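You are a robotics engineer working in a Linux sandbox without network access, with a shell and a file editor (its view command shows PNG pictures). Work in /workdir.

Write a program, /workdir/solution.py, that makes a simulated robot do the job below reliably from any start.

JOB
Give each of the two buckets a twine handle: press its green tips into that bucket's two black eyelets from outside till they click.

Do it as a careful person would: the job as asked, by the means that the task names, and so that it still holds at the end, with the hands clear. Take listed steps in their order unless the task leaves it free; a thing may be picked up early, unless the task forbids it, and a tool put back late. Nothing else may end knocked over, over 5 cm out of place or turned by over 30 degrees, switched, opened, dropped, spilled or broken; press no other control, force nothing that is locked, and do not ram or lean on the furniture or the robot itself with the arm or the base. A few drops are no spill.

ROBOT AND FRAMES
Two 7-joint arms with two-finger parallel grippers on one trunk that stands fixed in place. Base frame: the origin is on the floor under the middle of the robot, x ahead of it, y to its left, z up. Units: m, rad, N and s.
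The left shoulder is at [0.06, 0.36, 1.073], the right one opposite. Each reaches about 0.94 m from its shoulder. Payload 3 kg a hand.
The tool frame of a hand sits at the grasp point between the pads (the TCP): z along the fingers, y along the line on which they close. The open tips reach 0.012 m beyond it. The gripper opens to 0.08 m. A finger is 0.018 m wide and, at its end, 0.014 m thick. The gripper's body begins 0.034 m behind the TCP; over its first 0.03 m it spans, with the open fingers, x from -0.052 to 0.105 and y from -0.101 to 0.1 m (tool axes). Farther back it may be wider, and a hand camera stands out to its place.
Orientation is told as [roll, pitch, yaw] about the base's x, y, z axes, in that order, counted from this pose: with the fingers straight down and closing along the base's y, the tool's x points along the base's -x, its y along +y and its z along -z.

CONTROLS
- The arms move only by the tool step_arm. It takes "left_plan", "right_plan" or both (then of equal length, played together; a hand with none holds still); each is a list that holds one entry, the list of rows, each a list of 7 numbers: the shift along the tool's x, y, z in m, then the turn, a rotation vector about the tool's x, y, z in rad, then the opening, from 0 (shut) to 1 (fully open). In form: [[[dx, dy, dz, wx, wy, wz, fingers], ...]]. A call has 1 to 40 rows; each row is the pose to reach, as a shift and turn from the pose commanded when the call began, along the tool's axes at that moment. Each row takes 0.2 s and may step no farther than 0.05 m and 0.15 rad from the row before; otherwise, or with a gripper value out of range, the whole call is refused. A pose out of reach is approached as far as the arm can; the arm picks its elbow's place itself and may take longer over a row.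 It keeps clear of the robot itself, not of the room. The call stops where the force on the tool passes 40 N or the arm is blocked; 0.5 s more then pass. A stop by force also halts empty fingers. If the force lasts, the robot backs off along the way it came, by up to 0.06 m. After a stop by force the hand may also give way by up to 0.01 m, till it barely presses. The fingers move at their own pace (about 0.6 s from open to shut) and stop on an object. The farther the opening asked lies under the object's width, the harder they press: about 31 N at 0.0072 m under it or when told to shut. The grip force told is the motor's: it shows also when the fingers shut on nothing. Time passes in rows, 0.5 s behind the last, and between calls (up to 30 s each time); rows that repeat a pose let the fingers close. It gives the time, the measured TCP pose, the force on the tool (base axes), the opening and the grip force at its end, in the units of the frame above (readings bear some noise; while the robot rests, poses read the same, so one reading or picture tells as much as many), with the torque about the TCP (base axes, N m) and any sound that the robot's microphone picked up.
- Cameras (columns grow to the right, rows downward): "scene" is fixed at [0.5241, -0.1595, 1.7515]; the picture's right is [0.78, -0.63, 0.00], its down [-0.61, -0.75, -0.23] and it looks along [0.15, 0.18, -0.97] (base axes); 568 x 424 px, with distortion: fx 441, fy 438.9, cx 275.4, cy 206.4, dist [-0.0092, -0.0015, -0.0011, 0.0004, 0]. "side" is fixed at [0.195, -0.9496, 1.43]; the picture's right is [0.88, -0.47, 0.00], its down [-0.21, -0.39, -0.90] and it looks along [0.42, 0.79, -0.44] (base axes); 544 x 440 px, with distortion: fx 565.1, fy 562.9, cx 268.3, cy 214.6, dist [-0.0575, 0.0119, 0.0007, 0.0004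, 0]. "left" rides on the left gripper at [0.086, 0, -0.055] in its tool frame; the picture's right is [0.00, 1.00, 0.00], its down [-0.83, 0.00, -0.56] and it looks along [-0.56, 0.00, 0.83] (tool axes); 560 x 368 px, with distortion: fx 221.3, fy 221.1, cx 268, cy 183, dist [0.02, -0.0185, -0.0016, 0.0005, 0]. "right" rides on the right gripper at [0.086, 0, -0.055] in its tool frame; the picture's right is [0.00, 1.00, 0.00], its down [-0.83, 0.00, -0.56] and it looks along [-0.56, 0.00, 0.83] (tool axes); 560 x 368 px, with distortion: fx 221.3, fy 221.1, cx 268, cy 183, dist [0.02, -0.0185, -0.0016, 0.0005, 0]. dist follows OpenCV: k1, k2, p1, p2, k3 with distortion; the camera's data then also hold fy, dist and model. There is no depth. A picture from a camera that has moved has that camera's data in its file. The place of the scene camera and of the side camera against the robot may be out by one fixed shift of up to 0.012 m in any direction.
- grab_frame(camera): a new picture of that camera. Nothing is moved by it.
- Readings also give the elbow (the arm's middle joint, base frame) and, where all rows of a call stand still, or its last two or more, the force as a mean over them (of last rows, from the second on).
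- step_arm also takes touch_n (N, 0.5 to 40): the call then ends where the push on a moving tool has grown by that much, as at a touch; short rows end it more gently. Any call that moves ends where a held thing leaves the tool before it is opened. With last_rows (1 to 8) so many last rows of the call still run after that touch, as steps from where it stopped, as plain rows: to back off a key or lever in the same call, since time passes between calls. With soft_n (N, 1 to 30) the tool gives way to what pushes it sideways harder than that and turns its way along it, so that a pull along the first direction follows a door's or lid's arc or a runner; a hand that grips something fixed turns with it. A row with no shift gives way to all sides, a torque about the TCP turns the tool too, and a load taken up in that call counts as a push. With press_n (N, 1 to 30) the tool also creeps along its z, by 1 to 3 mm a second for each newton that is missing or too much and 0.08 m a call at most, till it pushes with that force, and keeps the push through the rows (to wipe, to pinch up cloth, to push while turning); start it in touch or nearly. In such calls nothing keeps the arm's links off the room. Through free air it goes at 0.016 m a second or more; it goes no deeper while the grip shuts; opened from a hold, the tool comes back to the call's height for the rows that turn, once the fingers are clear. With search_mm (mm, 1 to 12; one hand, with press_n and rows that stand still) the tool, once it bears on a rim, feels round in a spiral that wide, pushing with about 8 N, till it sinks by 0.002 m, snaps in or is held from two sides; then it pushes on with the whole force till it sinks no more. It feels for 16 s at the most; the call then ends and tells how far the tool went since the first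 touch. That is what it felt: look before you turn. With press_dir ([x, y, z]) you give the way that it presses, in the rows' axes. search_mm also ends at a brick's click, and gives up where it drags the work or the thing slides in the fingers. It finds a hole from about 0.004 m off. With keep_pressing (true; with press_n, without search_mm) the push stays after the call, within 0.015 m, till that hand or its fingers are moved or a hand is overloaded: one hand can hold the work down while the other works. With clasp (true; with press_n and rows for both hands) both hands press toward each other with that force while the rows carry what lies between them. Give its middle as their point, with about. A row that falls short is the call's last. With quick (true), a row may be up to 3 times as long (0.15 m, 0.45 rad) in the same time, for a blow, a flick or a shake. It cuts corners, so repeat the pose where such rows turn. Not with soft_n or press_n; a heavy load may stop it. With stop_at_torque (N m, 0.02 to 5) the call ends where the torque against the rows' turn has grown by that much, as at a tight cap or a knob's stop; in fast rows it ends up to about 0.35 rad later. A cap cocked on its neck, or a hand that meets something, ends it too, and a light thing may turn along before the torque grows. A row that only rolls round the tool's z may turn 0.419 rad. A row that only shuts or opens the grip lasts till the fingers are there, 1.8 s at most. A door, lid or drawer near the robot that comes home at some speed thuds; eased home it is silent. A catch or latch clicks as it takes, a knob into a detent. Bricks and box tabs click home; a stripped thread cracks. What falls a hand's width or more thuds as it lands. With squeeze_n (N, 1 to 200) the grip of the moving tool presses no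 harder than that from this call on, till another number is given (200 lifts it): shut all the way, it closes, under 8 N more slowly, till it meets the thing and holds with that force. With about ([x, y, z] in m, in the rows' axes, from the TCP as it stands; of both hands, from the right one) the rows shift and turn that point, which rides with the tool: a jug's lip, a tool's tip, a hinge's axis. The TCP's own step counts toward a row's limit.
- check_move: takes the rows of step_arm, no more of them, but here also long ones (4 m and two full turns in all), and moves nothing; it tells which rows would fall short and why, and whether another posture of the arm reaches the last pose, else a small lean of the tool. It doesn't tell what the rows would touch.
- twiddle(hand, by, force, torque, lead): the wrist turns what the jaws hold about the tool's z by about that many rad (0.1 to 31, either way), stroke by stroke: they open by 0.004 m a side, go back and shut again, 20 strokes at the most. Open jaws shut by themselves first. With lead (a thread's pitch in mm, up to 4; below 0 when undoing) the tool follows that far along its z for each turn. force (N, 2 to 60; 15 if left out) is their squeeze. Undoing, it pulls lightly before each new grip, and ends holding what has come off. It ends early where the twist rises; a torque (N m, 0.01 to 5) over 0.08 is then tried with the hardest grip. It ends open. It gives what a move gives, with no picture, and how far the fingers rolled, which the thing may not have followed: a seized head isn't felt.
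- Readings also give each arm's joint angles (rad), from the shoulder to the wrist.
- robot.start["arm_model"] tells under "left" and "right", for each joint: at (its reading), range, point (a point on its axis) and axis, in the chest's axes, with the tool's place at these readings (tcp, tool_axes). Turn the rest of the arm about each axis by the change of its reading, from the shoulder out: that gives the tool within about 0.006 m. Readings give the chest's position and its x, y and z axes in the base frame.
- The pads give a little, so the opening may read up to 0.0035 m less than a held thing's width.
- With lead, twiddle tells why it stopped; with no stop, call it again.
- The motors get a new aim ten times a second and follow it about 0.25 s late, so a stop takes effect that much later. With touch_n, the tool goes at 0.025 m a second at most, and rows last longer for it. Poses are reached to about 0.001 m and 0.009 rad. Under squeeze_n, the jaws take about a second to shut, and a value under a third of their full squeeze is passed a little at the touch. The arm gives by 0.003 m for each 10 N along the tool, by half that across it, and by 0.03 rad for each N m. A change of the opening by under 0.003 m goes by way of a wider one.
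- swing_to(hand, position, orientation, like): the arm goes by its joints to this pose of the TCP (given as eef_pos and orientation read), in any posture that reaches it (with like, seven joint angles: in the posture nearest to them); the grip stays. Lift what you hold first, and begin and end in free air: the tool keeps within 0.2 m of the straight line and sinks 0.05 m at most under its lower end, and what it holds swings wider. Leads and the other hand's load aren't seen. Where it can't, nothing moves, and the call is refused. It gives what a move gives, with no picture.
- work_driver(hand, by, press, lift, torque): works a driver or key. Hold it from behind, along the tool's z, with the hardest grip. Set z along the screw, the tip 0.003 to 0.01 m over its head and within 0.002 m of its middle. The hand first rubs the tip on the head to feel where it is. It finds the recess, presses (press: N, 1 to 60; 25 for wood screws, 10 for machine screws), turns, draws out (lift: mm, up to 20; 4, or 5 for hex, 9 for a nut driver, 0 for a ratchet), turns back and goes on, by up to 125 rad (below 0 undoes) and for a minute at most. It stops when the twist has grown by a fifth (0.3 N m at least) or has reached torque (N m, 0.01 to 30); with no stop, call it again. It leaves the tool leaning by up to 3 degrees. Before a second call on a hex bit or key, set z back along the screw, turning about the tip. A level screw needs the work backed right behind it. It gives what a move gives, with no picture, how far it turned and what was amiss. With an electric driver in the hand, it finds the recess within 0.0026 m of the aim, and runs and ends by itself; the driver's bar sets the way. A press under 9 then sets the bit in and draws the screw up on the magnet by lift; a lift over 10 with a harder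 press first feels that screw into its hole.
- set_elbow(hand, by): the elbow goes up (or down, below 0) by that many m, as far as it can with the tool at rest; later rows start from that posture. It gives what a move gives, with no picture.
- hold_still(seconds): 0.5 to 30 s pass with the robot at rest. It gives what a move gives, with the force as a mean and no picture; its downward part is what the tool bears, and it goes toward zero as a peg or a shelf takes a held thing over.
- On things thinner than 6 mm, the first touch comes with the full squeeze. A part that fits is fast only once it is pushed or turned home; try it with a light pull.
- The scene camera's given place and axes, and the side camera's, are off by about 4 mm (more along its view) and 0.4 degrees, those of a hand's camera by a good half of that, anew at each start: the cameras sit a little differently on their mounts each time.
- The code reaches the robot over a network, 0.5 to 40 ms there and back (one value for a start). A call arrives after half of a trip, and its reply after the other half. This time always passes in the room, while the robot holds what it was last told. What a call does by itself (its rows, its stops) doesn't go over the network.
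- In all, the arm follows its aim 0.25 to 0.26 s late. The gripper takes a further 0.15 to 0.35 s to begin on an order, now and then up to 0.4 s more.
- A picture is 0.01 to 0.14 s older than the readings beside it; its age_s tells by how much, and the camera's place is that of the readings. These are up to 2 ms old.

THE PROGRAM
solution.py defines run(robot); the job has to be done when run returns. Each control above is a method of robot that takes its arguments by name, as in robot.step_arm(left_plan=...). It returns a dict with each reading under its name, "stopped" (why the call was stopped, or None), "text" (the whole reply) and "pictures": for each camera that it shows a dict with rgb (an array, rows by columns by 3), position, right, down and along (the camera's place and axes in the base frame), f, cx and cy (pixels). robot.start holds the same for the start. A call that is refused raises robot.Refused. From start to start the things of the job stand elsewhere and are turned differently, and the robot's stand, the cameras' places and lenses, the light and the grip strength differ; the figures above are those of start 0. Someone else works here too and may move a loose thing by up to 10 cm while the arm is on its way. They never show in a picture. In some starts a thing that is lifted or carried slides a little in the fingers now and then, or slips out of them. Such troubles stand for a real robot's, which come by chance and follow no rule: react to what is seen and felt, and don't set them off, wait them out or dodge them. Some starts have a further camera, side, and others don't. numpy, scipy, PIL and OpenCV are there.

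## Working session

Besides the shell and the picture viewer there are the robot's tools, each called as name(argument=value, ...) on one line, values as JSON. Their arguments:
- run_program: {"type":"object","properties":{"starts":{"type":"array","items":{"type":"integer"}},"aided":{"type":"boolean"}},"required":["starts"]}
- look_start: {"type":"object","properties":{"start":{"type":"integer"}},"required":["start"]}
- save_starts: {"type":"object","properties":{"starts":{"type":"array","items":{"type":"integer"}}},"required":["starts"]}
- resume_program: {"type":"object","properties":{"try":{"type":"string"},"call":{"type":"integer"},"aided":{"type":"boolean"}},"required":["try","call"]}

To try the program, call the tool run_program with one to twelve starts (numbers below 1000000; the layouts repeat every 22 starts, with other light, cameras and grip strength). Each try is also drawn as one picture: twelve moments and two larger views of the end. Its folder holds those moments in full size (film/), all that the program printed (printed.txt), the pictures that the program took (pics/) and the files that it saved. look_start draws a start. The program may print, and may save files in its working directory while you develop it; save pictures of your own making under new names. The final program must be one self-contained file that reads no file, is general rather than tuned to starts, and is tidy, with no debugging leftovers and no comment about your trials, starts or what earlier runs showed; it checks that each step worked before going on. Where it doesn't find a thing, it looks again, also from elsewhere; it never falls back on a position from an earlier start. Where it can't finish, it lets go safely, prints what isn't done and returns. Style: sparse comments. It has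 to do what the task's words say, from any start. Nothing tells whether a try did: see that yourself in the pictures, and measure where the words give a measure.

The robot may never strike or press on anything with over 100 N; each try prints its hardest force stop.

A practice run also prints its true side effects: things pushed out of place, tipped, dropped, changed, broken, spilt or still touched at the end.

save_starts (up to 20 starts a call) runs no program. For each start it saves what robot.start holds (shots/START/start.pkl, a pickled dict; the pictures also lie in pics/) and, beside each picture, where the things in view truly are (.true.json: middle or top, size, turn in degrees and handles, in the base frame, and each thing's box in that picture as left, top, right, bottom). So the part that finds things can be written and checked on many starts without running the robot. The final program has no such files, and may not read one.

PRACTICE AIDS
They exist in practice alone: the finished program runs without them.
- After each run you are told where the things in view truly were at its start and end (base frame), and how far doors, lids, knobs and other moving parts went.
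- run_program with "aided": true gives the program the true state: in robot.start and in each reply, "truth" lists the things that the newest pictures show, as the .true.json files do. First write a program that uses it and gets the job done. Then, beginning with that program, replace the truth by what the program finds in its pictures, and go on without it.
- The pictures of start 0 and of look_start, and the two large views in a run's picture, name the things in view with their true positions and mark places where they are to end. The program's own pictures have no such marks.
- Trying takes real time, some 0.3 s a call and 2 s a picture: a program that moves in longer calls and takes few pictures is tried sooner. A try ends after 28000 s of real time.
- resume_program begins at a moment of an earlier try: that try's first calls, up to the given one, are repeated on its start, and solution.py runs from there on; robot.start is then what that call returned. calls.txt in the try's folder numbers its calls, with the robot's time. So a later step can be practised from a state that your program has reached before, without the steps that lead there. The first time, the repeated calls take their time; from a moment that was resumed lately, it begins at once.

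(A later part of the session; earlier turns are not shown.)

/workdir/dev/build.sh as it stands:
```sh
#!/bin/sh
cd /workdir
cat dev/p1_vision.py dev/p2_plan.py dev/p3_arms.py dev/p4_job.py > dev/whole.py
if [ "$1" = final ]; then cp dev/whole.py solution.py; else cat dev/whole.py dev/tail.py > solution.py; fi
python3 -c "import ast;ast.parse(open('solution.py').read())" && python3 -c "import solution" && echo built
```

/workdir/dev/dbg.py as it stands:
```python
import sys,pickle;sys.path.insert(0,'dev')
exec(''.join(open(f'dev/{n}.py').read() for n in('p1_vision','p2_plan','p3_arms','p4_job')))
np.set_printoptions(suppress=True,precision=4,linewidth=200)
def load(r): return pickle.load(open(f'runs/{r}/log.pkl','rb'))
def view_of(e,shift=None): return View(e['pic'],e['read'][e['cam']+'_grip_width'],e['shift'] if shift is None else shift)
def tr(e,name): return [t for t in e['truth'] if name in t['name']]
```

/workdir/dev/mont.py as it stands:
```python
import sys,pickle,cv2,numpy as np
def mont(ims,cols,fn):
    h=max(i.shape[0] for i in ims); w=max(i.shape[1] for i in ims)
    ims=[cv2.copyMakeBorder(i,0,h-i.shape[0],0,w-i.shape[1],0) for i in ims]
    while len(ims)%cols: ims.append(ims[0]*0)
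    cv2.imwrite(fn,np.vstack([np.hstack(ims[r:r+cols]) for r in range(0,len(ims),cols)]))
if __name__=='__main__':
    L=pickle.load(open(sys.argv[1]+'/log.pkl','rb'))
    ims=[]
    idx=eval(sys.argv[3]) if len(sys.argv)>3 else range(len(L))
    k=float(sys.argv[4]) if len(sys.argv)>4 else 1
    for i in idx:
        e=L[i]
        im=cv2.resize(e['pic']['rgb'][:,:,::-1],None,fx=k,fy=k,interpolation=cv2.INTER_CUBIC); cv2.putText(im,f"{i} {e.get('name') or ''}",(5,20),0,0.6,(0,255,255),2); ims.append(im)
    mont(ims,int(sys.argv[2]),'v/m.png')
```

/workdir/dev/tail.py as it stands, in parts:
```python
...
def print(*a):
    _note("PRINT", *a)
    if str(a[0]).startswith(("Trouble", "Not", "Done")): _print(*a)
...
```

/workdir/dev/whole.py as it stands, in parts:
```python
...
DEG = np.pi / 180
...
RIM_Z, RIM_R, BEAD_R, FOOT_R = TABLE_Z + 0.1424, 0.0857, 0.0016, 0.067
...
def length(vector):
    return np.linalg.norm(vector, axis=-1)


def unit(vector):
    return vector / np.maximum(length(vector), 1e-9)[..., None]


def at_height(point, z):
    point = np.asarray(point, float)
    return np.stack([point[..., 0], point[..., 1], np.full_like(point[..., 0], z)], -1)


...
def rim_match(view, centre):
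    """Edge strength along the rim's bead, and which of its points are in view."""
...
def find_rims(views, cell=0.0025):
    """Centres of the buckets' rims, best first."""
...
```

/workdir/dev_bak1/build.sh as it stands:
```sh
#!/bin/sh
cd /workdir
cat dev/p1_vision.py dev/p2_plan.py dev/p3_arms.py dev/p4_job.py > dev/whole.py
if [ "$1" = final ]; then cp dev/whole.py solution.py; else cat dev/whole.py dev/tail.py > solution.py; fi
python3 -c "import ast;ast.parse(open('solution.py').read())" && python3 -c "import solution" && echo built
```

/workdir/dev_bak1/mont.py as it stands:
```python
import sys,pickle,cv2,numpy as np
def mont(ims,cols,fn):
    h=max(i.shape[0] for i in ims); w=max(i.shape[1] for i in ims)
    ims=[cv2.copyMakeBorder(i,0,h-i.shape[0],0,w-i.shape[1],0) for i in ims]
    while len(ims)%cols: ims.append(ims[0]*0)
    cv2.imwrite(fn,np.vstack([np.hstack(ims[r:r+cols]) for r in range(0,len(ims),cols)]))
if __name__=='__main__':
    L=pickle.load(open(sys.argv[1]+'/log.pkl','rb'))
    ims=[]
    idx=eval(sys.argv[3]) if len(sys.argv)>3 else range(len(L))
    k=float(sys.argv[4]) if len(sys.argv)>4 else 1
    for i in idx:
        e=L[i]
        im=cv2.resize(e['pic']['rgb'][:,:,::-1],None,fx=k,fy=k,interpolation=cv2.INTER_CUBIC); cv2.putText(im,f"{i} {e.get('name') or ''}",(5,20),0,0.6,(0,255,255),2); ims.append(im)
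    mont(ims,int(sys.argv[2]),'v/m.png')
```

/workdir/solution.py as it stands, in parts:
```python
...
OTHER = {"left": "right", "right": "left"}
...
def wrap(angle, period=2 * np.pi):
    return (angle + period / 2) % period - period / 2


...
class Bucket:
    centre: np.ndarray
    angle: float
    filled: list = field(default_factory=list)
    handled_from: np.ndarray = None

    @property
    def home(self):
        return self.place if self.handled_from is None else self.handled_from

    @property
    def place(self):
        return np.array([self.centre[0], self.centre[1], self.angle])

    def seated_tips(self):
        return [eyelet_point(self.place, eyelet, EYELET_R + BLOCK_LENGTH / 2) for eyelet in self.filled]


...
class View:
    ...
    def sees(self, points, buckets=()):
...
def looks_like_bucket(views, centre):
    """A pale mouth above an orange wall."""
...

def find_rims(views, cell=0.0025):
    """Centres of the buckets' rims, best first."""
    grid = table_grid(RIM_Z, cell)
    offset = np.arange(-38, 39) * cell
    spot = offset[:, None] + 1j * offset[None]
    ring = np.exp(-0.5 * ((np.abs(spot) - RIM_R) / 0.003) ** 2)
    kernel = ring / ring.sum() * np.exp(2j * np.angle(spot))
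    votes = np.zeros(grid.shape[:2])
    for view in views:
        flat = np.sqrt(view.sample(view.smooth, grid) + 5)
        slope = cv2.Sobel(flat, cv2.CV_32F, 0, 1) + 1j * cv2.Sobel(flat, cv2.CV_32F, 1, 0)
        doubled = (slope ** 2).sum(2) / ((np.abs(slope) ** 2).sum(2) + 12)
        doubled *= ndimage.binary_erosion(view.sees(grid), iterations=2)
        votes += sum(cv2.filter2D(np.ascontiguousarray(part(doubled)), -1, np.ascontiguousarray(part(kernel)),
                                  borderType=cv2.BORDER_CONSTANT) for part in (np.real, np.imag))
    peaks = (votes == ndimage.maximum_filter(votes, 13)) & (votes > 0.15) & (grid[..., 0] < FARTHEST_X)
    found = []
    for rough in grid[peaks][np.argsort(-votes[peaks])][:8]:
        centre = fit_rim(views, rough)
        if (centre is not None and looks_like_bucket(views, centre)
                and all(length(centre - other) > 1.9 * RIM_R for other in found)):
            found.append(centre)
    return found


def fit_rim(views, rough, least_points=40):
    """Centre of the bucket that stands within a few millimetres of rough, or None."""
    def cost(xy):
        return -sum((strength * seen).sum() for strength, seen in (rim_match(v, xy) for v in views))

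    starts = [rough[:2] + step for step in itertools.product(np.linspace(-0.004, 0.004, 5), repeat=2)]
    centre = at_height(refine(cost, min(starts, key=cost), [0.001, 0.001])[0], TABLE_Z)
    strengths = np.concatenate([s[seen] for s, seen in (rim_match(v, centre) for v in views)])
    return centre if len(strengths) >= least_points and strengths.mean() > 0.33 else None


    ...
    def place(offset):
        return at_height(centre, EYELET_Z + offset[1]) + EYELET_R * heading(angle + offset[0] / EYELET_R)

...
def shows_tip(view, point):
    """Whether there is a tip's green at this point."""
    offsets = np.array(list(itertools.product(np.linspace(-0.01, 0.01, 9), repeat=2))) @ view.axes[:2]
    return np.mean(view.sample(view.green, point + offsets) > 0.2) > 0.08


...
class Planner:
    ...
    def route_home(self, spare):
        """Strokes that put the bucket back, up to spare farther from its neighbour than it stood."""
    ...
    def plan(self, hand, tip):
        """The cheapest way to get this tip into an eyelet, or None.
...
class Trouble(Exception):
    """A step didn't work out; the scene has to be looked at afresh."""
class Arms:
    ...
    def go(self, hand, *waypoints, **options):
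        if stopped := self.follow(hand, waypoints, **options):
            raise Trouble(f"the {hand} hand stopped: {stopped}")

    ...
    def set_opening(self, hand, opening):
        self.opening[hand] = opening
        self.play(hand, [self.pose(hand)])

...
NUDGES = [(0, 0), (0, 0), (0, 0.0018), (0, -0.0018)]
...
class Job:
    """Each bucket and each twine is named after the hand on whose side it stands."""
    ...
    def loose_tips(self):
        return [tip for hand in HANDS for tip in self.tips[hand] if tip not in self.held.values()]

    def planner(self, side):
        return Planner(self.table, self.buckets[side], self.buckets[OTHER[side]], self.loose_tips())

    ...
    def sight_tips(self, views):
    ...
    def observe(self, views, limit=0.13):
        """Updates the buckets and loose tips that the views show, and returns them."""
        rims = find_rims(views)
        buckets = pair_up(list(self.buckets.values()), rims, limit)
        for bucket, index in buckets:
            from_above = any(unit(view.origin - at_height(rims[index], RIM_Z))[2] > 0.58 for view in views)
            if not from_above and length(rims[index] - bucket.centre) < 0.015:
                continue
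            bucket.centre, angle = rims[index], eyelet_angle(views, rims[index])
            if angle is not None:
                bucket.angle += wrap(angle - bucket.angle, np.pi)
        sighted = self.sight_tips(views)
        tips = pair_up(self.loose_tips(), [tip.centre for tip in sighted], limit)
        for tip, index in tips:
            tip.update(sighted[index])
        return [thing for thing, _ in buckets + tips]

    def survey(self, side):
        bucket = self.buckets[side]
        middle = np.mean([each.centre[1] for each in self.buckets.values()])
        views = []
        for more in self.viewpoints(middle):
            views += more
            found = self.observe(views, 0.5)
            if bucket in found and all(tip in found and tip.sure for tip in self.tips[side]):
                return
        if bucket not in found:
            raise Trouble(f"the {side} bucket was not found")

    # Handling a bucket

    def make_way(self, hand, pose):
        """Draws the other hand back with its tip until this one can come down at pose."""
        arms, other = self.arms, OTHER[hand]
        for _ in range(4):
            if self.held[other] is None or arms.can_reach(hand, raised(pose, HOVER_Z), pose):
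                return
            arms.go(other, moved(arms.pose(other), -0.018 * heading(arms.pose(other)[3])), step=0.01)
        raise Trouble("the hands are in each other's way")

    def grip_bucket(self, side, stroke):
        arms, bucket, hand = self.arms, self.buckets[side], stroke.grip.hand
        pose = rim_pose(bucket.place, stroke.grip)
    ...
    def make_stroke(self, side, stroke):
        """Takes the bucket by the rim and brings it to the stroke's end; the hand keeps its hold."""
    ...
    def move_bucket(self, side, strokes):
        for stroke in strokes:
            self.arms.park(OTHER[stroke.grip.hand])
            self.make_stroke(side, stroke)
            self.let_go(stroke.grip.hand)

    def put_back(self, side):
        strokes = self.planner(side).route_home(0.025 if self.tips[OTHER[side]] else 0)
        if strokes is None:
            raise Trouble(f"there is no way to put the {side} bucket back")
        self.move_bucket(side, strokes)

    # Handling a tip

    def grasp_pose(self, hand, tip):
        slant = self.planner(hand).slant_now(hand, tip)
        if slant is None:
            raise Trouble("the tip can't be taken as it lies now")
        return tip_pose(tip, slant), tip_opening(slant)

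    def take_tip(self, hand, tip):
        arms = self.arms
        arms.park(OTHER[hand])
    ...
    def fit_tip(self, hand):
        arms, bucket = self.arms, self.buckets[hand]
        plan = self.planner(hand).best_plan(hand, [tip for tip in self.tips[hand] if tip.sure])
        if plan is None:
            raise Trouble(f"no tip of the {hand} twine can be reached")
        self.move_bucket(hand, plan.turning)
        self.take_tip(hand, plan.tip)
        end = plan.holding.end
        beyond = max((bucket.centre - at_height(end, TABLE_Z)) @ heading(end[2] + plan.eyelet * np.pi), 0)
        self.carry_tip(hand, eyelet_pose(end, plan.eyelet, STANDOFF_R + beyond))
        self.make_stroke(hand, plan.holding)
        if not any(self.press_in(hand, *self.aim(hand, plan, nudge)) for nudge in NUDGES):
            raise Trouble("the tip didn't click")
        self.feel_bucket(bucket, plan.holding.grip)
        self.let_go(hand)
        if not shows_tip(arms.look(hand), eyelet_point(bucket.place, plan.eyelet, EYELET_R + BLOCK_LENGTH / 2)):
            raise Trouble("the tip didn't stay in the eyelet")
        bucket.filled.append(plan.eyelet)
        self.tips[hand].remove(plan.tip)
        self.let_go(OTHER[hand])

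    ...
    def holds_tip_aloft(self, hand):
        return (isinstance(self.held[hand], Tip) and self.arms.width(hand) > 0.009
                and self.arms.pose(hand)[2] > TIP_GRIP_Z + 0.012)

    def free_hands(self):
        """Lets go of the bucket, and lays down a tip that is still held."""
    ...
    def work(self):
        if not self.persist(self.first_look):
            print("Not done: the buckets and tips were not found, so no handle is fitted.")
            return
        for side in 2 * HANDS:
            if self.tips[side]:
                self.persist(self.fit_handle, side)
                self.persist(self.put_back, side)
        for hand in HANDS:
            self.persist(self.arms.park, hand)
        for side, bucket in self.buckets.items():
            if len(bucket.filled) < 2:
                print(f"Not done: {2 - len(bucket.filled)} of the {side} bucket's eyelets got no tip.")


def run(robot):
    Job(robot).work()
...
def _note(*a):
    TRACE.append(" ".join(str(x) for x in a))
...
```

```bash
cd /workdir && python3 - <<'E'
exec(open('dev/dbg.py').read())
for r,idx in (('013_start9',range(30,42)),('016_start18',range(8,25)),('016_start16',range(13,20))):
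    L=load(r); print(r)
    for i in idx:
        e=L[i]; print(i,e['name'],e['cam'],'| belief',[np.round(p*[1,1,1/DEG],3).tolist() for p,f in e['buckets'].values()],'| true',sorted([(t['centre'][:2],t['yaw']-135) for t in tr(e,'eyelet bucket')],key=lambda x:-x[0][1]))
E
grep -n "pic 1[2-6] " -A1 runs/016_start18/trace.txt | cut -c1-200;  grep -n "pic 3[3-6] " -A1 runs/013_start9/trace.txt | cut -c1-200
```

```text
013_start9
30 157 survey left | belief [[0.764, 0.04, -35.22], [0.709, -0.186, 11.784]] | true [([0.765, 0.042], -35.0), ([0.71, -0.185], 12.0)]
31 160 survey right | belief [[0.764, 0.04, -35.229], [0.709, -0.186, 11.739]] | true [([0.765, 0.042], -35.0), ([0.71, -0.185], 12.0)]
32 163 make_stroke/grip_bucket right | belief [[0.764, 0.04, -35.234], [0.709, -0.186, 11.876]] | true [([0.765, 0.042], -35.0), ([0.71, -0.185], 12.0)]
33 173 fit_tip/take_tip right | belief [[0.764, 0.04, -35.234], [0.709, -0.186, -60.115]] | true [([0.711, -0.186], -61.0)]
34 176 fit_tip/take_tip right | belief [[0.764, 0.04, -35.234], [0.709, -0.186, -60.115]] | true [([0.711, -0.186], -61.0)]
35 184 make_stroke/grip_bucket left | belief [[0.764, 0.04, -35.234], [0.709, -0.186, -60.115]] | true [([0.765, 0.042], -35.0), ([0.711, -0.186], -61.0)]
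36 190 fit_tip/aim right | belief [[0.738, 0.034, -35.234], [0.709, -0.187, -60.91]] | true [([0.765, 0.042], -35.0), ([0.709, -0.186], -62.0)]
37 201 fit_tip right | belief [[0.738, 0.034, -35.234], [0.709, -0.187, -60.91]] | true [([0.765, 0.042], -35.0), ([0.709, -0.186], -62.0)]
38 206 survey left | belief [[0.738, 0.034, -35.234], [0.709, -0.187, -60.91]] | true [([0.765, 0.042], -35.0), ([0.709, -0.187], -62.0)]
39 207 survey right | belief [[0.738, 0.034, -35.234], [0.709, -0.187, -60.91]] | true [([0.765, 0.042], -35.0), ([0.709, -0.187], -62.0)]
40 210 survey left | belief [[0.763, 0.04, -34.936], [0.708, -0.187, -61.901]] | true [([0.765, 0.042], -35.0), ([0.709, -0.187], -62.0)]
41 213 survey right | belief [[0.764, 0.04, -34.998], [0.708, -0.187, -61.901]] | true [([0.709, -0.187], -62.0)]
016_start18
8 22 fit_tip/take_tip left | belief [[0.709, 0.159, 60.012], [0.724, -0.037, 16.094]] | true [([0.709, 0.157], -299.0)]
9 33 make_stroke/grip_bucket right | belief [[0.709, 0.159, 60.012], [0.724, -0.037, 16.094]] | true [([0.709, 0.157], -299.0), ([0.723, -0.036], 15.0)]
10 39 fit_tip/aim left | belief [[0.709, 0.157, 60.196], [0.724, -0.037, 16.094]] | true [([0.708, 0.156], -299.0), ([0.723, -0.036], 15.0)]
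11 49 fit_tip left | belief [[0.709, 0.156, 60.25], [0.724, -0.037, 16.094]] | true [([0.708, 0.156], -299.0), ([0.723, -0.036], 15.0)]
12 54 survey left | belief [[0.709, 0.156, 60.25], [0.724, -0.037, 16.094]] | true [([0.709, 0.157], -299.0), ([0.723, -0.036], 15.0)]
13 55 survey right | belief [[0.709, 0.156, 60.25], [0.724, -0.037, 16.094]] | true [([0.709, 0.157], -299.0), ([0.723, -0.036], 15.0)]
14 58 make_stroke/grip_bucket left | belief [[0.708, 0.156, 61.555], [0.723, -0.037, 16.069]] | true [([0.709, 0.157], -299.0), ([0.723, -0.036], 15.0)]
15 68 fit_tip/take_tip left | belief [[0.612, 0.108, 200.053], [0.73, -0.063, 16.069]] | true [([0.612, 0.107], -158.0), ([0.724, -0.037], 16.0)]
16 70 fit_tip/take_tip left | belief [[0.612, 0.108, 200.053], [0.73, -0.063, 16.069]] | true [([0.612, 0.107], -158.0), ([0.724, -0.037], 16.0)]
17 80 make_stroke/grip_bucket right | belief [[0.612, 0.108, 200.053], [0.73, -0.063, 16.069]] | true [([0.612, 0.107], -158.0), ([0.724, -0.037], 16.0)]
18 86 fit_tip/aim left | belief [[0.612, 0.106, 201.716], [0.73, -0.063, 16.069]] | true [([0.611, 0.106], -158.0), ([0.724, -0.037], 16.0)]
19 94 fit_tip left | belief [[0.612, 0.107, 201.823], [0.73, -0.063, 16.069]] | true [([0.611, 0.106], -158.0), ([0.724, -0.037], 16.0)]
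20 99 make_stroke/grip_bucket left | belief [[0.612, 0.107, 201.823], [0.73, -0.063, 16.069]] | true [([0.612, 0.107], -158.0), ([0.724, -0.037], 16.0)]
21 110 survey left | belief [[0.711, 0.199, 346.542], [0.73, -0.063, 16.069]] | true [([0.71, 0.199], -13.0), ([0.724, -0.037], 16.0)]
22 111 survey right | belief [[0.711, 0.199, 346.542], [0.73, -0.063, 16.069]] | true [([0.71, 0.199], -13.0), ([0.724, -0.037], 16.0)]
23 115 make_stroke/grip_bucket left | belief [[0.709, 0.199, 344.278], [0.725, -0.037, 16.449]] | true [([0.71, 0.199], -13.0), ([0.724, -0.037], 16.0)]
24 125 fit_tip/take_tip right | belief [[0.711, 0.199, 344.278], [0.724, -0.037, 69.883]] | true [([0.727, -0.039], -290.0)]
016_start16
13 52 survey right | belief [[0.713, 0.073, -71.305], [0.729, -0.137, 18.186]] | true [([0.713, 0.074], -71.0), ([0.729, -0.137], 18.0)]
14 55 make_stroke/grip_bucket right | belief [[0.712, 0.073, -72.042], [0.728, -0.138, 19.008]] | true [([0.713, 0.074], -71.0), ([0.729, -0.137], 18.0)]
15 67 fit_tip/take_tip left | belief [[0.679, 0.089, 49.993], [0.728, -0.138, 19.008]] | true [([0.679, 0.089], -310.0), ([0.729, -0.137], 18.0)]
16 70 fit_tip/take_tip left | belief [[0.679, 0.089, 49.993], [0.728, -0.138, 19.008]] | true [([0.679, 0.089], -310.0), ([0.729, -0.137], 18.0)]
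17 79 make_stroke/grip_bucket right | belief [[0.679, 0.089, 49.993], [0.728, -0.138, 19.008]] | true [([0.707, 0.098], 26.0), ([0.729, -0.137], 18.0)]
18 82 make_stroke/grip_bucket right | belief [[0.707, 0.096, 25.954], [0.728, -0.138, 19.008]] | true [([0.707, 0.098], 26.0), ([0.729, -0.137], 18.0)]
19 91 fit_tip/aim left | belief [[0.68, 0.089, 49.847], [0.728, -0.138, 19.008]] | true [([0.679, 0.089], -311.0), ([0.729, -0.137], 18.0)]
82:  [54] pic 12 left
83:  [55] pic 13 right
84-    obs B[ 0.7077  0.1561 61.5546] B[ 0.7233 -0.0371 16.0685] T(0.6260,0.3160,147,e1.03) T(0.6862,-0.1918,166,e1.29) T(0.6744,-0.2388,164,e1.17)
--
92:  [58] pic 14 left
93-    obs B[ 0.7086  0.1604 60.4552] B[ 0.7299 -0.0631 16.0685] T(0.6259,0.3186,147,e2.02)
--
105:  [68] pic 15 left
106-    obs T(0.6268,0.3186,146,e1.38)
--
108:  [70] pic 16 left
109-  [71] t124.1 left 1 rows [0.6304, 0.3138, 0.7702] [  0  -8 159] F [-0.3, -0.9, -0.3] w 0.0303   
258:  [173] pic 33 right
259-    obs T(0.6421,-0.3970,173,e0.76) T(0.6480,-0.3493,173,e0.85)
--
262:  [176] pic 34 right
263-  [177] t322.9 right 1 rows [0.6478, -0.3962, 0.7707] [  0  -8 172] F [-0.2, -0.3, 0.5] w 0.0284   
--
273:  [184] pic 35 left
274-    obs B[  0.7378   0.0341 -35.2337] B[  0.7096  -0.1862 -61.1352]
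--
281:  [190] pic 36 right
282-PRINT ends 1.93 [ 1.17 -0.77]
```

```bash
cd /workdir && python3 - <<'E'
exec(open('dev/dbg.py').read())
from mont import mont
ims=[]
for r,i in (('016_start16',15),('016_start16',16),('016_start16',17),('016_start16',19),('016_start20',15),('016_start20',16)):
    e=load(r)[i]; im=e['pic']['rgb'][:,:,::-1].copy(); cv2.putText(im,f"{r} {i} {e['name']}",(5,20),0,.5,(0,255,255),1); ims.append(im)
mont(ims,2,'v/m.png')
for r,i in (('013_start9',35),('016_start18',14)):
    e=load(r)[i]; v=view_of(e)
    for c in find_rims([v]):
        s,seen=rim_match(v,c); print(r,c,seen.sum(),s[seen].mean(),unit(v.origin-at_height(c,RIM_Z))[2])
import glob
rows=[]
for r in sorted(glob.glob('runs/016*'))[:6]:
    for e in load(r[5:])[2:]:
        if 'aim' in e['name']: continue
        v=view_of(e); B=tr(e,'eyelet bucket')
        for c in find_rims([v]):
            s,seen=rim_match(v,c); err=min([length(c[:2]-t['centre'][:2]) for t in B] or [1])
            rows.append((seen.sum(),s[seen].mean(),unit(v.origin-at_height(c,RIM_Z))[2],err*1000))
rows=np.array(rows); print(len(rows)); print(rows[rows[:,3]>7].round(2))
ok=rows[rows[:,3]<=7]; print(np.percentile(ok,[0,2,10,50],axis=0).round(2)); print(np.percentile(ok[ok[:,2]>.58],[0,2,10,50],axis=0).round(2))
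E
grep -n "PLAN" runs/016_start16/trace.txt runs/016_start20/trace.txt | cut -c1-230
```

```text
013_start9 [ 0.7096 -0.1862  0.74  ] 108 0.4978704989658344 0.6882112090446897
013_start9 [0.7378 0.0341 0.74  ] 64 0.47551378924540166 0.4015650459825825
016_start18 [0.7086 0.1604 0.74  ] 108 0.5991415707136236 0.6937706970153928
016_start18 [ 0.7299 -0.0631  0.74  ] 120 0.3540993134161207 0.3183521034191415
317
[[ 81.     0.38   0.3  370.91]
 [ 74.     0.39   0.25 320.58]
 [ 68.     0.55   0.24 337.51]
 [ 80.     0.38   0.3  297.54]
 [ 55.     0.76   0.16 303.24]
 [ 92.     0.54   0.29 213.12]
 [ 70.     0.98   0.24   7.53]
 [ 47.     0.47   0.23 315.98]
 [ 60.     0.4    0.27 535.78]
 [ 68.     0.57   0.24 336.21]
 [ 86.     0.35   0.26 221.87]
 [ 62.     0.47   0.18 174.18]
 [ 78.     0.39   0.27 163.53]
 [ 66.     0.45   0.24 330.15]
 [ 76.     0.53   0.28  12.44]
 [ 58.     0.45   0.26 210.73]
 [ 61.     0.76   0.16 386.08]
 [ 50.     0.49   0.28 135.58]
 [ 72.     0.36   0.26 293.85]
 [102.     0.4    0.28 223.54]
 [ 77.     0.49   0.25 324.23]
 [120.     0.42   0.21 250.34]
 [ 66.     0.5    0.25 307.17]
 [ 75.     0.81   0.27   7.46]
 [ 63.     0.44   0.24 321.31]
 [ 53.     0.76   0.5    7.03]
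 [ 55.     0.57   0.54 173.34]
 [ 71.     0.53   0.16 339.84]
 [ 57.     0.42   0.25 254.42]
 [ 68.     0.57   0.24 337.11]
 [ 94.     0.38   0.27 234.55]
 [ 73.     0.37   0.46 167.42]
 [ 53.     0.77   0.5    8.15]
 [ 73.     0.33   0.78 320.98]
 [ 67.     0.39   0.5  239.73]
 [ 82.     0.51   0.17 177.71]
 [ 93.     0.82   0.28  11.99]
 [100.     0.45   0.29 204.89]
 [120.     0.37   0.26 272.84]
 [ 59.     0.52   0.24   7.73]
 [ 58.     0.42   0.24   7.84]
 [ 53.     0.83   0.34   8.38]
 [ 67.     0.54   0.24 334.24]
 [ 75.     0.56   0.27   7.12]
 [ 79.     0.46   0.25 247.34]
 [120.     0.35   0.32  27.95]
 [ 79.     0.33   0.32 269.79]
 [120.     0.48   0.16 370.7 ]
 [120.     0.35   0.3  222.25]
 [ 89.     0.46   0.24 345.02]
 [ 67.     0.39   0.24 301.44]
 [ 79.     0.44   0.29 315.82]
 [ 66.     0.4    0.24 224.12]]
[[45.    0.44  0.23  0.09]
 [49.    0.5   0.27  0.28]
 [55.3   0.56  0.41  0.62]
 [89.    0.73  0.62  1.46]]
[[ 45.     0.44   0.6    0.09]
 [ 50.4    0.49   0.62   0.27]
 [ 98.     0.54   0.66   0.56]
 [104.     0.65   0.69   1.17]]
runs/016_start16/trace.txt:14:PLAN from [  0.709   0.074 -14.165] (np.float64(2.1), array([0.749, 0.255, 0.746]), 1, ['left@-90/1->(0.709,0.074,-70)'], 'right@342/-1->(0.709,0.074,-70)')
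runs/016_start16/trace.txt:84:PLAN from [  0.712   0.073 -72.042] (np.float64(4.5), array([0.767, 0.21 , 0.746]), 0, ['right@-130/-1->(0.680,0.089,50)'], 'right@198/-1->(0.680,0.089,50)')
runs/016_start16/trace.txt:189:PLAN from [ 0.728 -0.138 19.093] (np.float64(3.0), array([ 0.599, -0.268,  0.746]), 1, ['right@90/-1->(0.728,-0.122,90)'], 'left@378/-1->(0.728,-0.122,90)')
runs/016_start16/trace.txt:265:PLAN from [ 0.727 -0.123 91.156] (np.float64(4.3), array([ 0.605, -0.316,  0.746]), 0, ['right@150/-1->(0.711,-0.123,-60)'], 'left@162/-1->(0.711,-0.123,-60)')
runs/016_start20/trace.txt:14:PLAN from [  0.75    0.134 -38.939] (np.float64(2.9), array([0.627, 0.275, 0.746]), 1, ['left@-90/1->(0.750,0.118,-100)'], 'right@342/-1->(0.750,0.118,-100)')
runs/016_start20/trace.txt:97:PLAN from [  0.749   0.116 -98.327] (np.float64(5.6), array([0.634, 0.322, 0.746]), 0, ['left@-150/1->(0.685,0.116,50)'], 'right@198/-1->(0.685,0.116,50)')
runs/016_start20/trace.txt:200:PLAN from [ 0.702 -0.085 17.24 ] (np.float64(2.1), array([ 0.735, -0.277,  0.746]), 1, ['left@90/1->(0.702,-0.085,70)'], 'left@378/-1->(0.702,-0.085,70)')
runs/016_start20/trace.txt:280:PLAN from [ 0.704 -0.083 71.83 ] (np.float64(4.1), array([ 0.756, -0.234,  0.746]), 0, ['left@120/1->(0.672,-0.083,-50)'], 'left@162/-1->(0.672,-0.083,-50)')
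```

View /workdir/v/m.png

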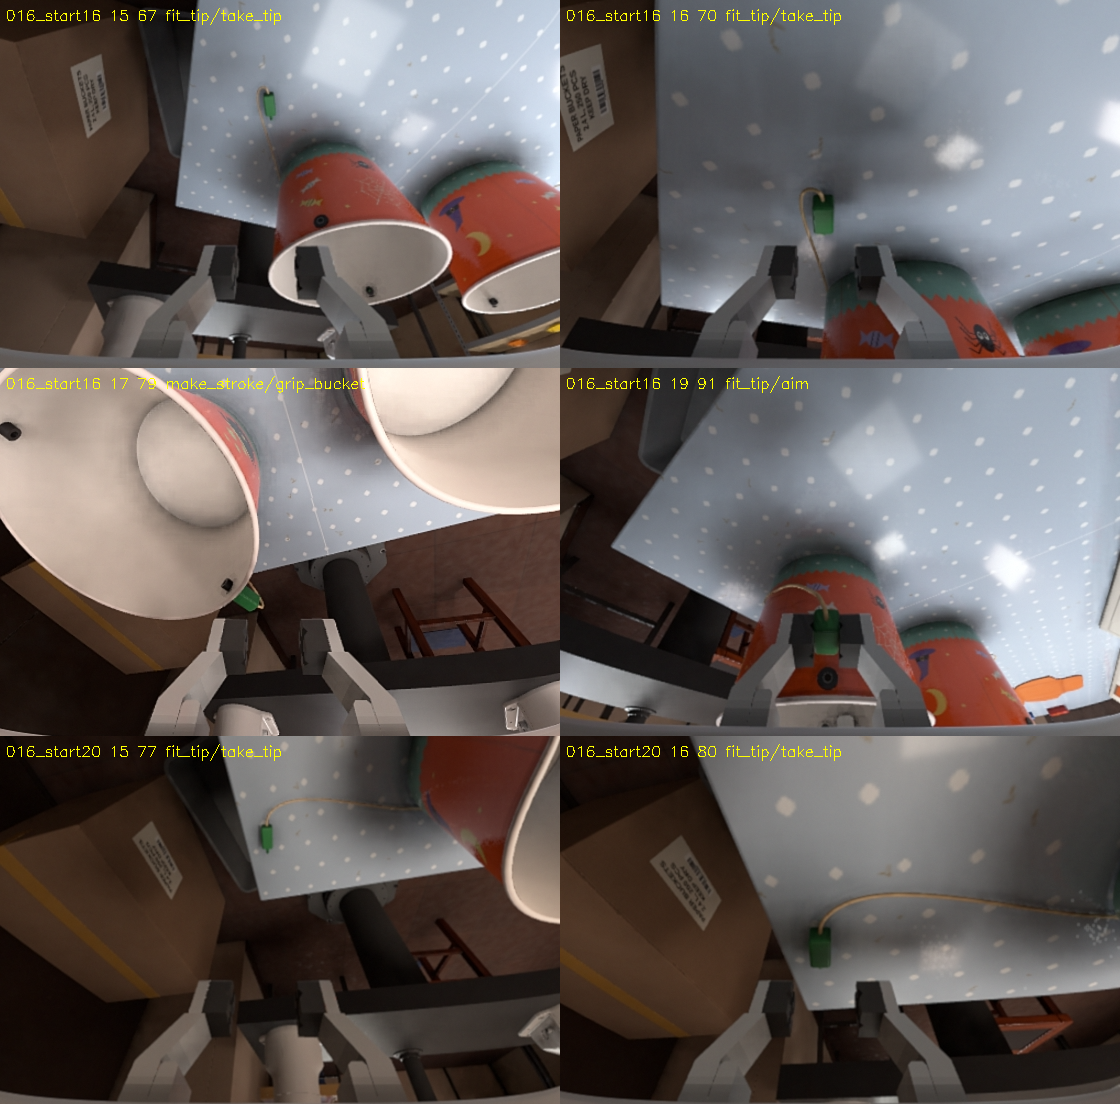

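```bash
cd /workdir && cp -r dev dev_bak2 && python3 - <<'E'
def sub(path, a, b):
    s=open(path).read(); assert s.count(a)==1,(path,a,s.count(a)); open(path,'w').write(s.replace(a,b))
P1,P2,P3,P4=[f'dev/{n}.py' for n in('p1_vision','p2_plan','p3_arms','p4_job')]
sub(P1,'''def find_rims(views, cell=0.0025):''','''def steepest_sight(views, centre):
    """Sine of the steepest angle at which a camera looks down on the rim."""
    return max(unit(view.origin - at_height(centre, RIM_Z))[2] for view in views)


def find_rims(views, cell=0.0025):''')
sub(P1,'''        if (centre is not None and looks_like_bucket(views, centre)
''','''        if (centre is not None and steepest_sight(views, centre) > 0.43 and looks_like_bucket(views, centre)
''')
sub(P1,"strengths.mean() > 0.33","strengths.mean() > 0.37")
sub(P4,'''            from_above = any(unit(view.origin - at_height(rims[index], RIM_Z))[2] > 0.58 for view in views)
            if not from_above and length(rims[index] - bucket.centre) < 0.015:
''','''            if steepest_sight(views, rims[index]) < 0.58 and length(rims[index] - bucket.centre) < 0.015:
''')
sub(P4,'''    def survey(self, side):
''','''    def survey(self, side):
        """Looks from as many places as it takes to see the bucket and its loose tips; returns the views."""
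''')
sub(P4,'''                return
        if bucket not in found:
            raise Trouble(f"the {side} bucket was not found")
''','''                break
        if bucket not in found:
            raise Trouble(f"the {side} bucket was not found")
        return views

    def check_seated(self, side, views):
        """A tip that has come out of its eyelet is to be fitted again."""
        bucket = self.buckets[side]
        strays = [tip for tip in self.sight_tips(views)
                  if all(length(tip.centre - known.centre) > 0.02 for known in self.loose_tips())]
        for eyelet, point in zip(list(bucket.filled), bucket.seated_tips()):
            shown = [shows_tip(view, point) for view in views if view.sees(point[None], [bucket])[0]]
            if strays and shown and not any(shown):
                bucket.filled.remove(eyelet)
                self.tips[side].append(strays.pop())
''')
sub(P4,'''        self.move_bucket(side, strokes)

    # Handling a tip
''','''        try:
            self.move_bucket(side, strokes)
        except Trouble:
            self.free_hands()
            self.survey(side)
            raise
        self.check_seated(side, self.survey(side))
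        if not self.buckets[side].at_home:
            raise Trouble(f"the {side} bucket is not back in its place")

    # Handling a tip
''')
# simpler: survey at the start of a repeated attempt
s=open(P4).read()
a=s.index("    def put_back(self, side):"); b=s.index("    # Handling a tip")
s=s[:a]+'''    def put_back(self, side):
        """While the other bucket is still to be done, it is left some more room."""
        self.survey(side)
        strokes = self.planner(side).route_home(0.025 if self.tips[OTHER[side]] else 0)
        if strokes is None:
            raise Trouble(f"there is no way to put the {side} bucket back")
        self.move_bucket(side, strokes)
        self.check_seated(side, self.survey(side))
        if not self.buckets[side].at_home:
            raise Trouble(f"the {side} bucket is not back in its place")

'''+s[b:]
s=s.replace('''            if len(bucket.filled) < 2:
                print(f"Not done: {2 - len(bucket.filled)} of the {side} bucket's eyelets got no tip.")
''','''            if len(bucket.filled) < 2:
                print(f"Not done: {2 - len(bucket.filled)} of the {side} bucket's eyelets got no tip.")
            if not bucket.at_home:
                print(f"Not done: the {side} bucket is not back in its place.")
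''')
s=s.replace('''        self.make_stroke(hand, plan.holding)
''','''        if not self.holds_tip_aloft(hand):
            raise Trouble("the tip has slipped out of the fingers")
        self.make_stroke(hand, plan.holding)
''')
open(P4,'w').write(s)
sub(P1,'''    def seated_tips(self):''','''    @property
    def at_home(self):
        offset = self.place - self.home
        return length(offset[:2]) < 0.043 and abs(wrap(offset[2])) < 24 * DEG

    def seated_tips(self):''')
E
cat > dev/faults.py <<'E'

# ---- practice-only fault injection: one fault per tip
FAULT = dict(done=set())
def _n(job): return sum(len(b.filled) for b in job.buckets.values())
_mode = lambda job: (_n(job) + int(job.arms.robot.start["left_eef_pos"][0] * 1e4)) % 4
_carry = Job.carry_tip
def _c(self, hand, goal):
    m = _mode(self)
    if _n(self) in FAULT["done"] or m in (0, 3): return _carry(self, hand, goal)
    FAULT["done"].add(_n(self)); go = self.arms.go; _note("FAULT drop", m)
    def cut(h, *w, **k):
        go(h, *w[:2 if m == 1 else 9], **k); self.arms.set_opening(h, 0.03); self.arms.set_opening(h, 0); raise Trouble("injected drop")
    self.arms.go = cut
    try: _carry(self, hand, goal)
    finally: del self.arms.go
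Job.carry_tip = _c
_aim = Job.aim
def _a(self, hand, plan, nudge):
    m = _mode(self)
    if _n(self) not in FAULT["done"]:
        if m == 0:
            FAULT["k"] = FAULT.get("k", 0) + 1; _note("FAULT miss")
            if FAULT["k"] == len(NUDGES): FAULT["done"].add(_n(self))
            return _aim(self, hand, plan, (0.0055, nudge[1]))
        if m == 3:
            FAULT["done"].add(_n(self)); _note("FAULT drop at eyelet"); self.arms.set_opening(hand, 0.03); self.arms.set_opening(hand, 0)
    return _aim(self, hand, plan, nudge)
Job.aim = _a
E
dev/build.sh && cat dev/faults.py >> solution.py && python3 -c "import solution"
```

```text
built
```

run_program(starts=[0,5,9,16], aided=true)

```text
start 0: the program ran to its end; ended at 654 s after 435 calls; force stops 0; side effects: none; picture: runs/017_start0/film.png
truly, at the start (base frame, m): tipped twine middle [0.775, 0.262, 0.742]; handle tip middle [0.661, 0.274, 0.746], turned -18.0 degrees; handle tip middle [0.676, 0.32, 0.746], turned -18.0 degrees; tipped twine middle [0.831, -0.259, 0.742]; handle tip middle [0.72, -0.232, 0.746], turned -1.0 degrees; handle tip middle [0.719, -0.28, 0.746], turned -1.0 degrees; eyelet bucket middle [0.71, -0.085, 0.812], turned 147.0 degrees; eyelet bucket middle [0.714, 0.117, 0.812], turned 107.0 degrees; orange treat box left inner wall middle [0.688, -0.367, 0.741], turned to 0.0 degrees (shut 90.0, open 0.0); orange treat box left front ear middle [0.613, -0.428, 0.741], turned to -0.0 degrees (shut 90.0, open 0.0); orange treat box left wall top middle [0.688, -0.394, 0.741], turned to -0.0 degrees (shut 90.0, open 0.0); orange treat box left outer wall middle [0.688, -0.422, 0.741], turned to -0.0 degrees (shut 90.0, open 0.0)
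truly, at the end (base frame, m): tipped twine middle [0.73, 0.172, 0.804]; handle tip middle [0.632, 0.183, 0.87], turned -37.0 degrees; handle tip middle [0.798, 0.098, 0.87], turned 111.0 degrees; tipped twine middle [0.718, -0.122, 0.806]; handle tip middle [0.8, -0.066, 0.87], turned -77.0 degrees; handle tip middle [0.617, -0.106, 0.87], turned 102.0 degrees; orange treat box left front ear middle [0.613, -0.428, 0.741], turned to -0.0 degrees (shut 90.0, open 0.0); orange treat box front wall middle [0.612, -0.53, 0.741], turned to 0.0 degrees (shut 90.0, open 0.0); orange treat box left outer wall middle [0.688, -0.422, 0.741], turned to -0.0 degrees (shut 90.0, open 0.0); orange treat box left wall top middle [0.688, -0.394, 0.741], turned to -0.0 degrees (shut 90.0, open 0.0); orange treat box left inner wall middle [0.688, -0.367, 0.741], turned to 0.0 degrees (shut 90.0, open 0.0); orange treat box middle [0.688, -0.53, 0.741], turned -90.0 degrees; orange treat box right front ear middle [0.613, -0.632, 0.741], turned to -0.0 degrees (shut 90.0, open 0.0); orange treat box left back ear middle [0.763, -0.428, 0.741], turned to 0.0 degrees (shut 90.0, open 0.0); orange treat box back wall middle [0.764, -0.53, 0.741], turned to -0.0 degrees (shut 90.0, open 0.0); orange treat box right outer wall middle [0.688, -0.638, 0.741], turned to -0.0 degrees (shut 90.0, open 0.0)
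truly, parts that move: orange treat box left inner wall turns from 90 (shut) to 0 (open) degrees: 0 at the start, 0 to 0 on the way, 0 at the end; orange treat box left front ear turns from 90 (shut) to 0 (open) degrees: -0 at the start, -0 to -0 on the way, -0 at the end; orange treat box left wall top turns from 90 (shut) to 0 (open) degrees: -0 at the start, -0 to -0 on the way, -0 at the end; orange treat box left outer wall turns from 90 (shut) to 0 (open) degrees: -0 at the start, -0 to -0 on the way, -0 at the end; orange treat box left back ear turns from 90 (shut) to 0 (open) degrees: 0 at the start, 0 to 0 on the way, 0 at the end; orange treat box left lid wing turns from 90 (shut) to 0 (open) degrees: 0 at the start, 0 to 0 on the way, 0 at the end; orange treat box front wall turns from 90 (shut) to 0 (open) degrees: 0 at the start, 0 to 0 on the way, 0 at the end; orange treat box right front ear turns from 90 (shut) to 0 (open) degrees: -0 at the start, -0 to -0 on the way, -0 at the end
Trouble: the held tip or the eyelet is not where it should be.
Trouble: the tip didn't click.
Trouble: injected drop.
Trouble: injected drop.

start 5: the program ran to its end; ended at 654 s after 415 calls; force stops 0; side effects: none; picture: runs/017_start5/film.png
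truly, at the start (base frame, m): tipped twine middle [0.702, 0.278, 0.742]; handle tip middle [0.59, 0.254, 0.746], turned 0.0 degrees; handle tip middle [0.59, 0.302, 0.746], turned 0.0 degrees; tipped twine middle [0.713, -0.275, 0.742]; handle tip middle [0.604, -0.243, 0.746], turned -4.0 degrees; handle tip middle [0.6, -0.29, 0.746], turned -4.0 degrees; eyelet bucket middle [0.71, -0.085, 0.812], turned 147.0 degrees; eyelet bucket middle [0.71, 0.125, 0.812], turned 123.0 degrees
truly, at the end (base frame, m): tipped twine middle [0.712, 0.182, 0.804]; handle tip middle [0.798, 0.129, 0.87], turned 114.0 degrees; handle tip middle [0.614, 0.164, 0.87], turned -101.0 degrees; tipped twine middle [0.717, -0.113, 0.805]; handle tip middle [0.797, -0.059, 0.87], turned 63.0 degrees; handle tip middle [0.615, -0.104, 0.87], turned 51.0 degrees; orange treat box left front ear middle [0.613, -0.428, 0.741], turned to -0.0 degrees (shut 90.0, open 0.0); orange treat box front wall middle [0.612, -0.53, 0.741], turned to 0.0 degrees (shut 90.0, open 0.0); orange treat box left outer wall middle [0.688, -0.422, 0.741], turned to -0.0 degrees (shut 90.0, open 0.0); orange treat box left wall top middle [0.688, -0.394, 0.741], turned to -0.0 degrees (shut 90.0, open 0.0); orange treat box left inner wall middle [0.688, -0.367, 0.741], turned to 0.0 degrees (shut 90.0, open 0.0); orange treat box middle [0.688, -0.53, 0.741], turned -90.0 degrees; orange treat box right front ear middle [0.613, -0.632, 0.741], turned to -0.0 degrees (shut 90.0, open 0.0); orange treat box left back ear middle [0.763, -0.428, 0.741], turned to 0.0 degrees (shut 90.0, open 0.0); eyelet bucket middle [0.706, 0.146, 0.812], turned 124.0 degrees; orange treat box back wall middle [0.764,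 -0.53, 0.741], turned to -0.0 degrees (shut 90.0, open 0.0)
truly, parts that move: orange treat box left inner wall turns from 90 (shut) to 0 (open) degrees: 0 at the start, 0 to 0 on the way, 0 at the end; orange treat box left wall top turns from 90 (shut) to 0 (open) degrees: -0 at the start, -0 to -0 on the way, -0 at the end; orange treat box left front ear turns from 90 (shut) to 0 (open) degrees: -0 at the start, -0 to -0 on the way, -0 at the end; orange treat box left outer wall turns from 90 (shut) to 0 (open) degrees: -0 at the start, -0 to -0 on the way, -0 at the end; orange treat box left back ear turns from 90 (shut) to 0 (open) degrees: 0 at the start, 0 to 0 on the way, 0 at the end; orange treat box left lid wing turns from 90 (shut) to 0 (open) degrees: 0 at the start, 0 to 0 on the way, 0 at the end; orange treat box front wall turns from 90 (shut) to 0 (open) degrees: 0 at the start, 0 to 0 on the way, 0 at the end; orange treat box right front ear turns from 90 (shut) to 0 (open) degrees: -0 at the start, -0 to -0 on the way, -0 at the end
Trouble: injected drop.
Trouble: the held tip or the eyelet is not where it should be.
Trouble: the tip didn't click.
Trouble: injected drop.

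start 9: the program ran to its end; ended at 803 s after 496 calls; force stops 0; side effects: none; picture: runs/017_start9/film.png
truly, at the start (base frame, m): tipped twine middle [0.696, 0.143, 0.742]; handle tip middle [0.589, 0.089, 0.746], turned -21.0 degrees; handle tip middle [0.606, 0.133, 0.746], turned -21.0 degrees; tipped twine middle [0.753, -0.387, 0.742]; handle tip middle [0.645, -0.348, 0.746], turned -7.0 degrees; handle tip middle [0.639, -0.396, 0.746], turned -7.0 degrees; eyelet bucket middle [0.71, -0.185, 0.812], turned 147.0 degrees; eyelet bucket middle [0.758, 0.018, 0.812], turned 101.0 degrees; orange treat box left inner wall middle [0.688, -0.467, 0.741], turned to 0.0 degrees (shut 90.0, open 0.0); orange treat box left wall top middle [0.688, -0.494, 0.741], turned to -0.0 degrees (shut 90.0, open 0.0)
truly, at the end (base frame, m): tipped twine middle [0.784, 0.071, 0.804]; handle tip middle [0.842, -0.011, 0.87], turned 87.0 degrees; handle tip middle [0.688, 0.095, 0.87], turned 155.0 degrees; tipped twine middle [0.793, -0.158, 0.768]; handle tip middle [0.799, -0.216, 0.746], turned -39.0 degrees; handle tip middle [0.797, -0.134, 0.872], turned 56.0 degrees; orange treat box left front ear middle [0.613, -0.528, 0.741], turned to -0.0 degrees (shut 90.0, open 0.0); orange treat box left inner wall middle [0.688, -0.467, 0.741], turned to 0.0 degrees (shut 90.0, open 0.0); orange treat box left wall top middle [0.688, -0.494, 0.741], turned to -0.0 degrees (shut 90.0, open 0.0); orange treat box left outer wall middle [0.688, -0.522, 0.741], turned to -0.0 degrees (shut 90.0, open 0.0); orange treat box front wall middle [0.612, -0.63, 0.741], turned to 0.0 degrees (shut 90.0, open 0.0); eyelet bucket middle [0.706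, -0.156, 0.813], turned 149.0 degrees; orange treat box middle [0.688, -0.63, 0.741], turned -90.0 degrees; orange treat box left back ear middle [0.763, -0.528, 0.741], turned to 0.0 degrees (shut 90.0, open 0.0); orange treat box right front ear middle [0.613, -0.732, 0.741], turned to -0.0 degrees (shut 90.0, open 0.0); orange treat box back wall middle [0.764, -0.63, 0.741], turned to -0.0 degrees (shut 90.0, open 0.0)
truly, parts that move: orange treat box left inner wall turns from 90 (shut) to 0 (open) degrees: 0 at the start, 0 to 0 on the way, 0 at the end; orange treat box left wall top turns from 90 (shut) to 0 (open) degrees: -0 at the start, -0 to -0 on the way, -0 at the end; orange treat box left front ear turns from 90 (shut) to 0 (open) degrees: -0 at the start, -0 to -0 on the way, -0 at the end; orange treat box left outer wall turns from 90 (shut) to 0 (open) degrees: -0 at the start, -0 to -0 on the way, -0 at the end; orange treat box left back ear turns from 90 (shut) to 0 (open) degrees: 0 at the start, 0 to 0 on the way, 0 at the end; orange treat box left lid wing turns from 90 (shut) to 0 (open) degrees: 0 at the start, 0 to 0 on the way, 0 at the end; orange treat box front wall turns from 90 (shut) to 0 (open) degrees: 0 at the start, 0 to 0 on the way, 0 at the end; orange treat box back wall turns from 90 (shut) to 0 (open) degrees: -0 at the start, -0 to -0 on the way, -0 at the end
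Trouble: the tip didn't click.
Trouble: injected drop.
Trouble: injected drop.
Trouble: the held tip or the eyelet is not where it should be.
Trouble: the tip can't be taken as it lies now.
Trouble: the tip can't be taken as it lies now.
Trouble: no tip of the right twine can be reached.
Trouble: no tip of the right twine can be reached.
Trouble: no tip of the right twine can be reached.
Trouble: the tip can't be taken as it lies now.
Trouble: no tip of the right twine can be reached.
Trouble: no tip of the right twine can be reached.
Trouble: no tip of the right twine can be reached.
Trouble: no tip of the right twine can be reached.
Not done: 1 of the right bucket's eyelets got no tip.

start 16: the program ran to its end; ended at 617 s after 436 calls; force stops 0; side effects: none; picture: runs/017_start16/film.png
truly, at the start (base frame, m): tipped twine middle [0.819, 0.291, 0.713]; handle tip middle [0.763, 0.21, 0.746], turned -105.0 degrees; handle tip middle [0.745, 0.255, 0.746], turned 21.0 degrees; tipped twine middle [0.71, -0.277, 0.742]; handle tip middle [0.596, -0.268, 0.746], turned 7.0 degrees; handle tip middle [0.602, -0.315, 0.746], turned 7.0 degrees; eyelet bucket middle [0.71, 0.075, 0.812], turned 123.0 degrees; eyelet bucket middle [0.729, -0.137, 0.812], turned 153.0 degrees
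truly, at the end (base frame, m): tipped twine middle [0.596, -0.003, 0.773]; handle tip middle [0.569, -0.105, 0.87], turned 5.0 degrees; handle tip middle [0.711, 0.109, 0.746], turned -114.0 degrees; tipped twine middle [0.76, -0.194, 0.804]; handle tip middle [0.835, -0.131, 0.87], turned -162.0 degrees; handle tip middle [0.658, -0.195, 0.87], turned 25.0 degrees; orange treat box left front ear middle [0.613, -0.478, 0.741], turned to -0.0 degrees (shut 90.0, open 0.0); orange treat box left inner wall middle [0.688, -0.417, 0.741], turned to 0.0 degrees (shut 90.0, open 0.0); orange treat box left wall top middle [0.688, -0.444, 0.741], turned to -0.0 degrees (shut 90.0, open 0.0); orange treat box left outer wall middle [0.688, -0.472, 0.741], turned to -0.0 degrees (shut 90.0, open 0.0); orange treat box front wall middle [0.612, -0.58, 0.741], turned to 0.0 degrees (shut 90.0, open 0.0); orange treat box middle [0.688, -0.58, 0.741], turned -90.0 degrees; orange treat box left back ear middle [0.763, -0.478, 0.741], turned to 0.0 degrees (shut 90.0, open 0.0); orange treat box right front ear middle [0.613, -0.682, 0.741], turned to -0.0 degrees (shut 90.0, open 0.0); eyelet bucket middle [0.747, -0.163, 0.812], turned 155.0 degrees; orange treat box back wall middle [0.764, -0.58, 0.741], turned to -0.0 degrees (shut 90.0, open 0.0)
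truly, parts that move: orange treat box left inner wall turns from 90 (shut) to 0 (open) degrees: 0 at the start, 0 to 0 on the way, 0 at the end; orange treat box left wall top turns from 90 (shut) to 0 (open) degrees: -0 at the start, -0 to -0 on the way, -0 at the end; orange treat box left front ear turns from 90 (shut) to 0 (open) degrees: -0 at the start, -0 to -0 on the way, -0 at the end; orange treat box left outer wall turns from 90 (shut) to 0 (open) degrees: -0 at the start, -0 to -0 on the way, -0 at the end; orange treat box left back ear turns from 90 (shut) to 0 (open) degrees: 0 at the start, 0 to 0 on the way, 0 at the end; orange treat box left lid wing turns from 90 (shut) to 0 (open) degrees: 0 at the start, 0 to 0 on the way, 0 at the end; orange treat box front wall turns from 90 (shut) to 0 (open) degrees: 0 at the start, 0 to 0 on the way, 0 at the end; orange treat box right front ear turns from 90 (shut) to 0 (open) degrees: -0 at the start, -0 to -0 on the way, -0 at the end
Trouble: the held tip or the eyelet is not where it should be.
Trouble: the tip didn't click.
Trouble: the tip can't be taken as it lies now.
Trouble: no tip of the left twine can be reached.
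Trouble: no tip of the left twine can be reached.
Trouble: no tip of the left twine can be reached.
Trouble: there is no way to put the left bucket back.
Trouble: there is no way to put the left bucket back.
Trouble: there is no way to put the left bucket back.
Trouble: there is no way to put the left bucket back.
Trouble: there is no way to put the left bucket back.
Trouble: there is no way to put the left bucket back.
Trouble: injected drop.
Trouble: the tip can't be taken as it lies now.
Trouble: no tip of the left twine can be reached.
Trouble: no tip of the left twine can be reached.
Trouble: no tip of the left twine can be reached.
Trouble: no tip of the left twine can be reached.
Trouble: no tip of the left twine can be reached.
Trouble: there is no way to put the left bucket back.
Trouble: there is no way to put the left bucket back.
Trouble: there is no way to put the left bucket back.
Trouble: there is no way to put the left bucket back.
Trouble: there is no way to put the left bucket back.
Trouble: there is no way to put the left bucket back.
Not done: 1 of the left bucket's eyelets got no tip.
Not done: the left bucket is not back in its place.
```

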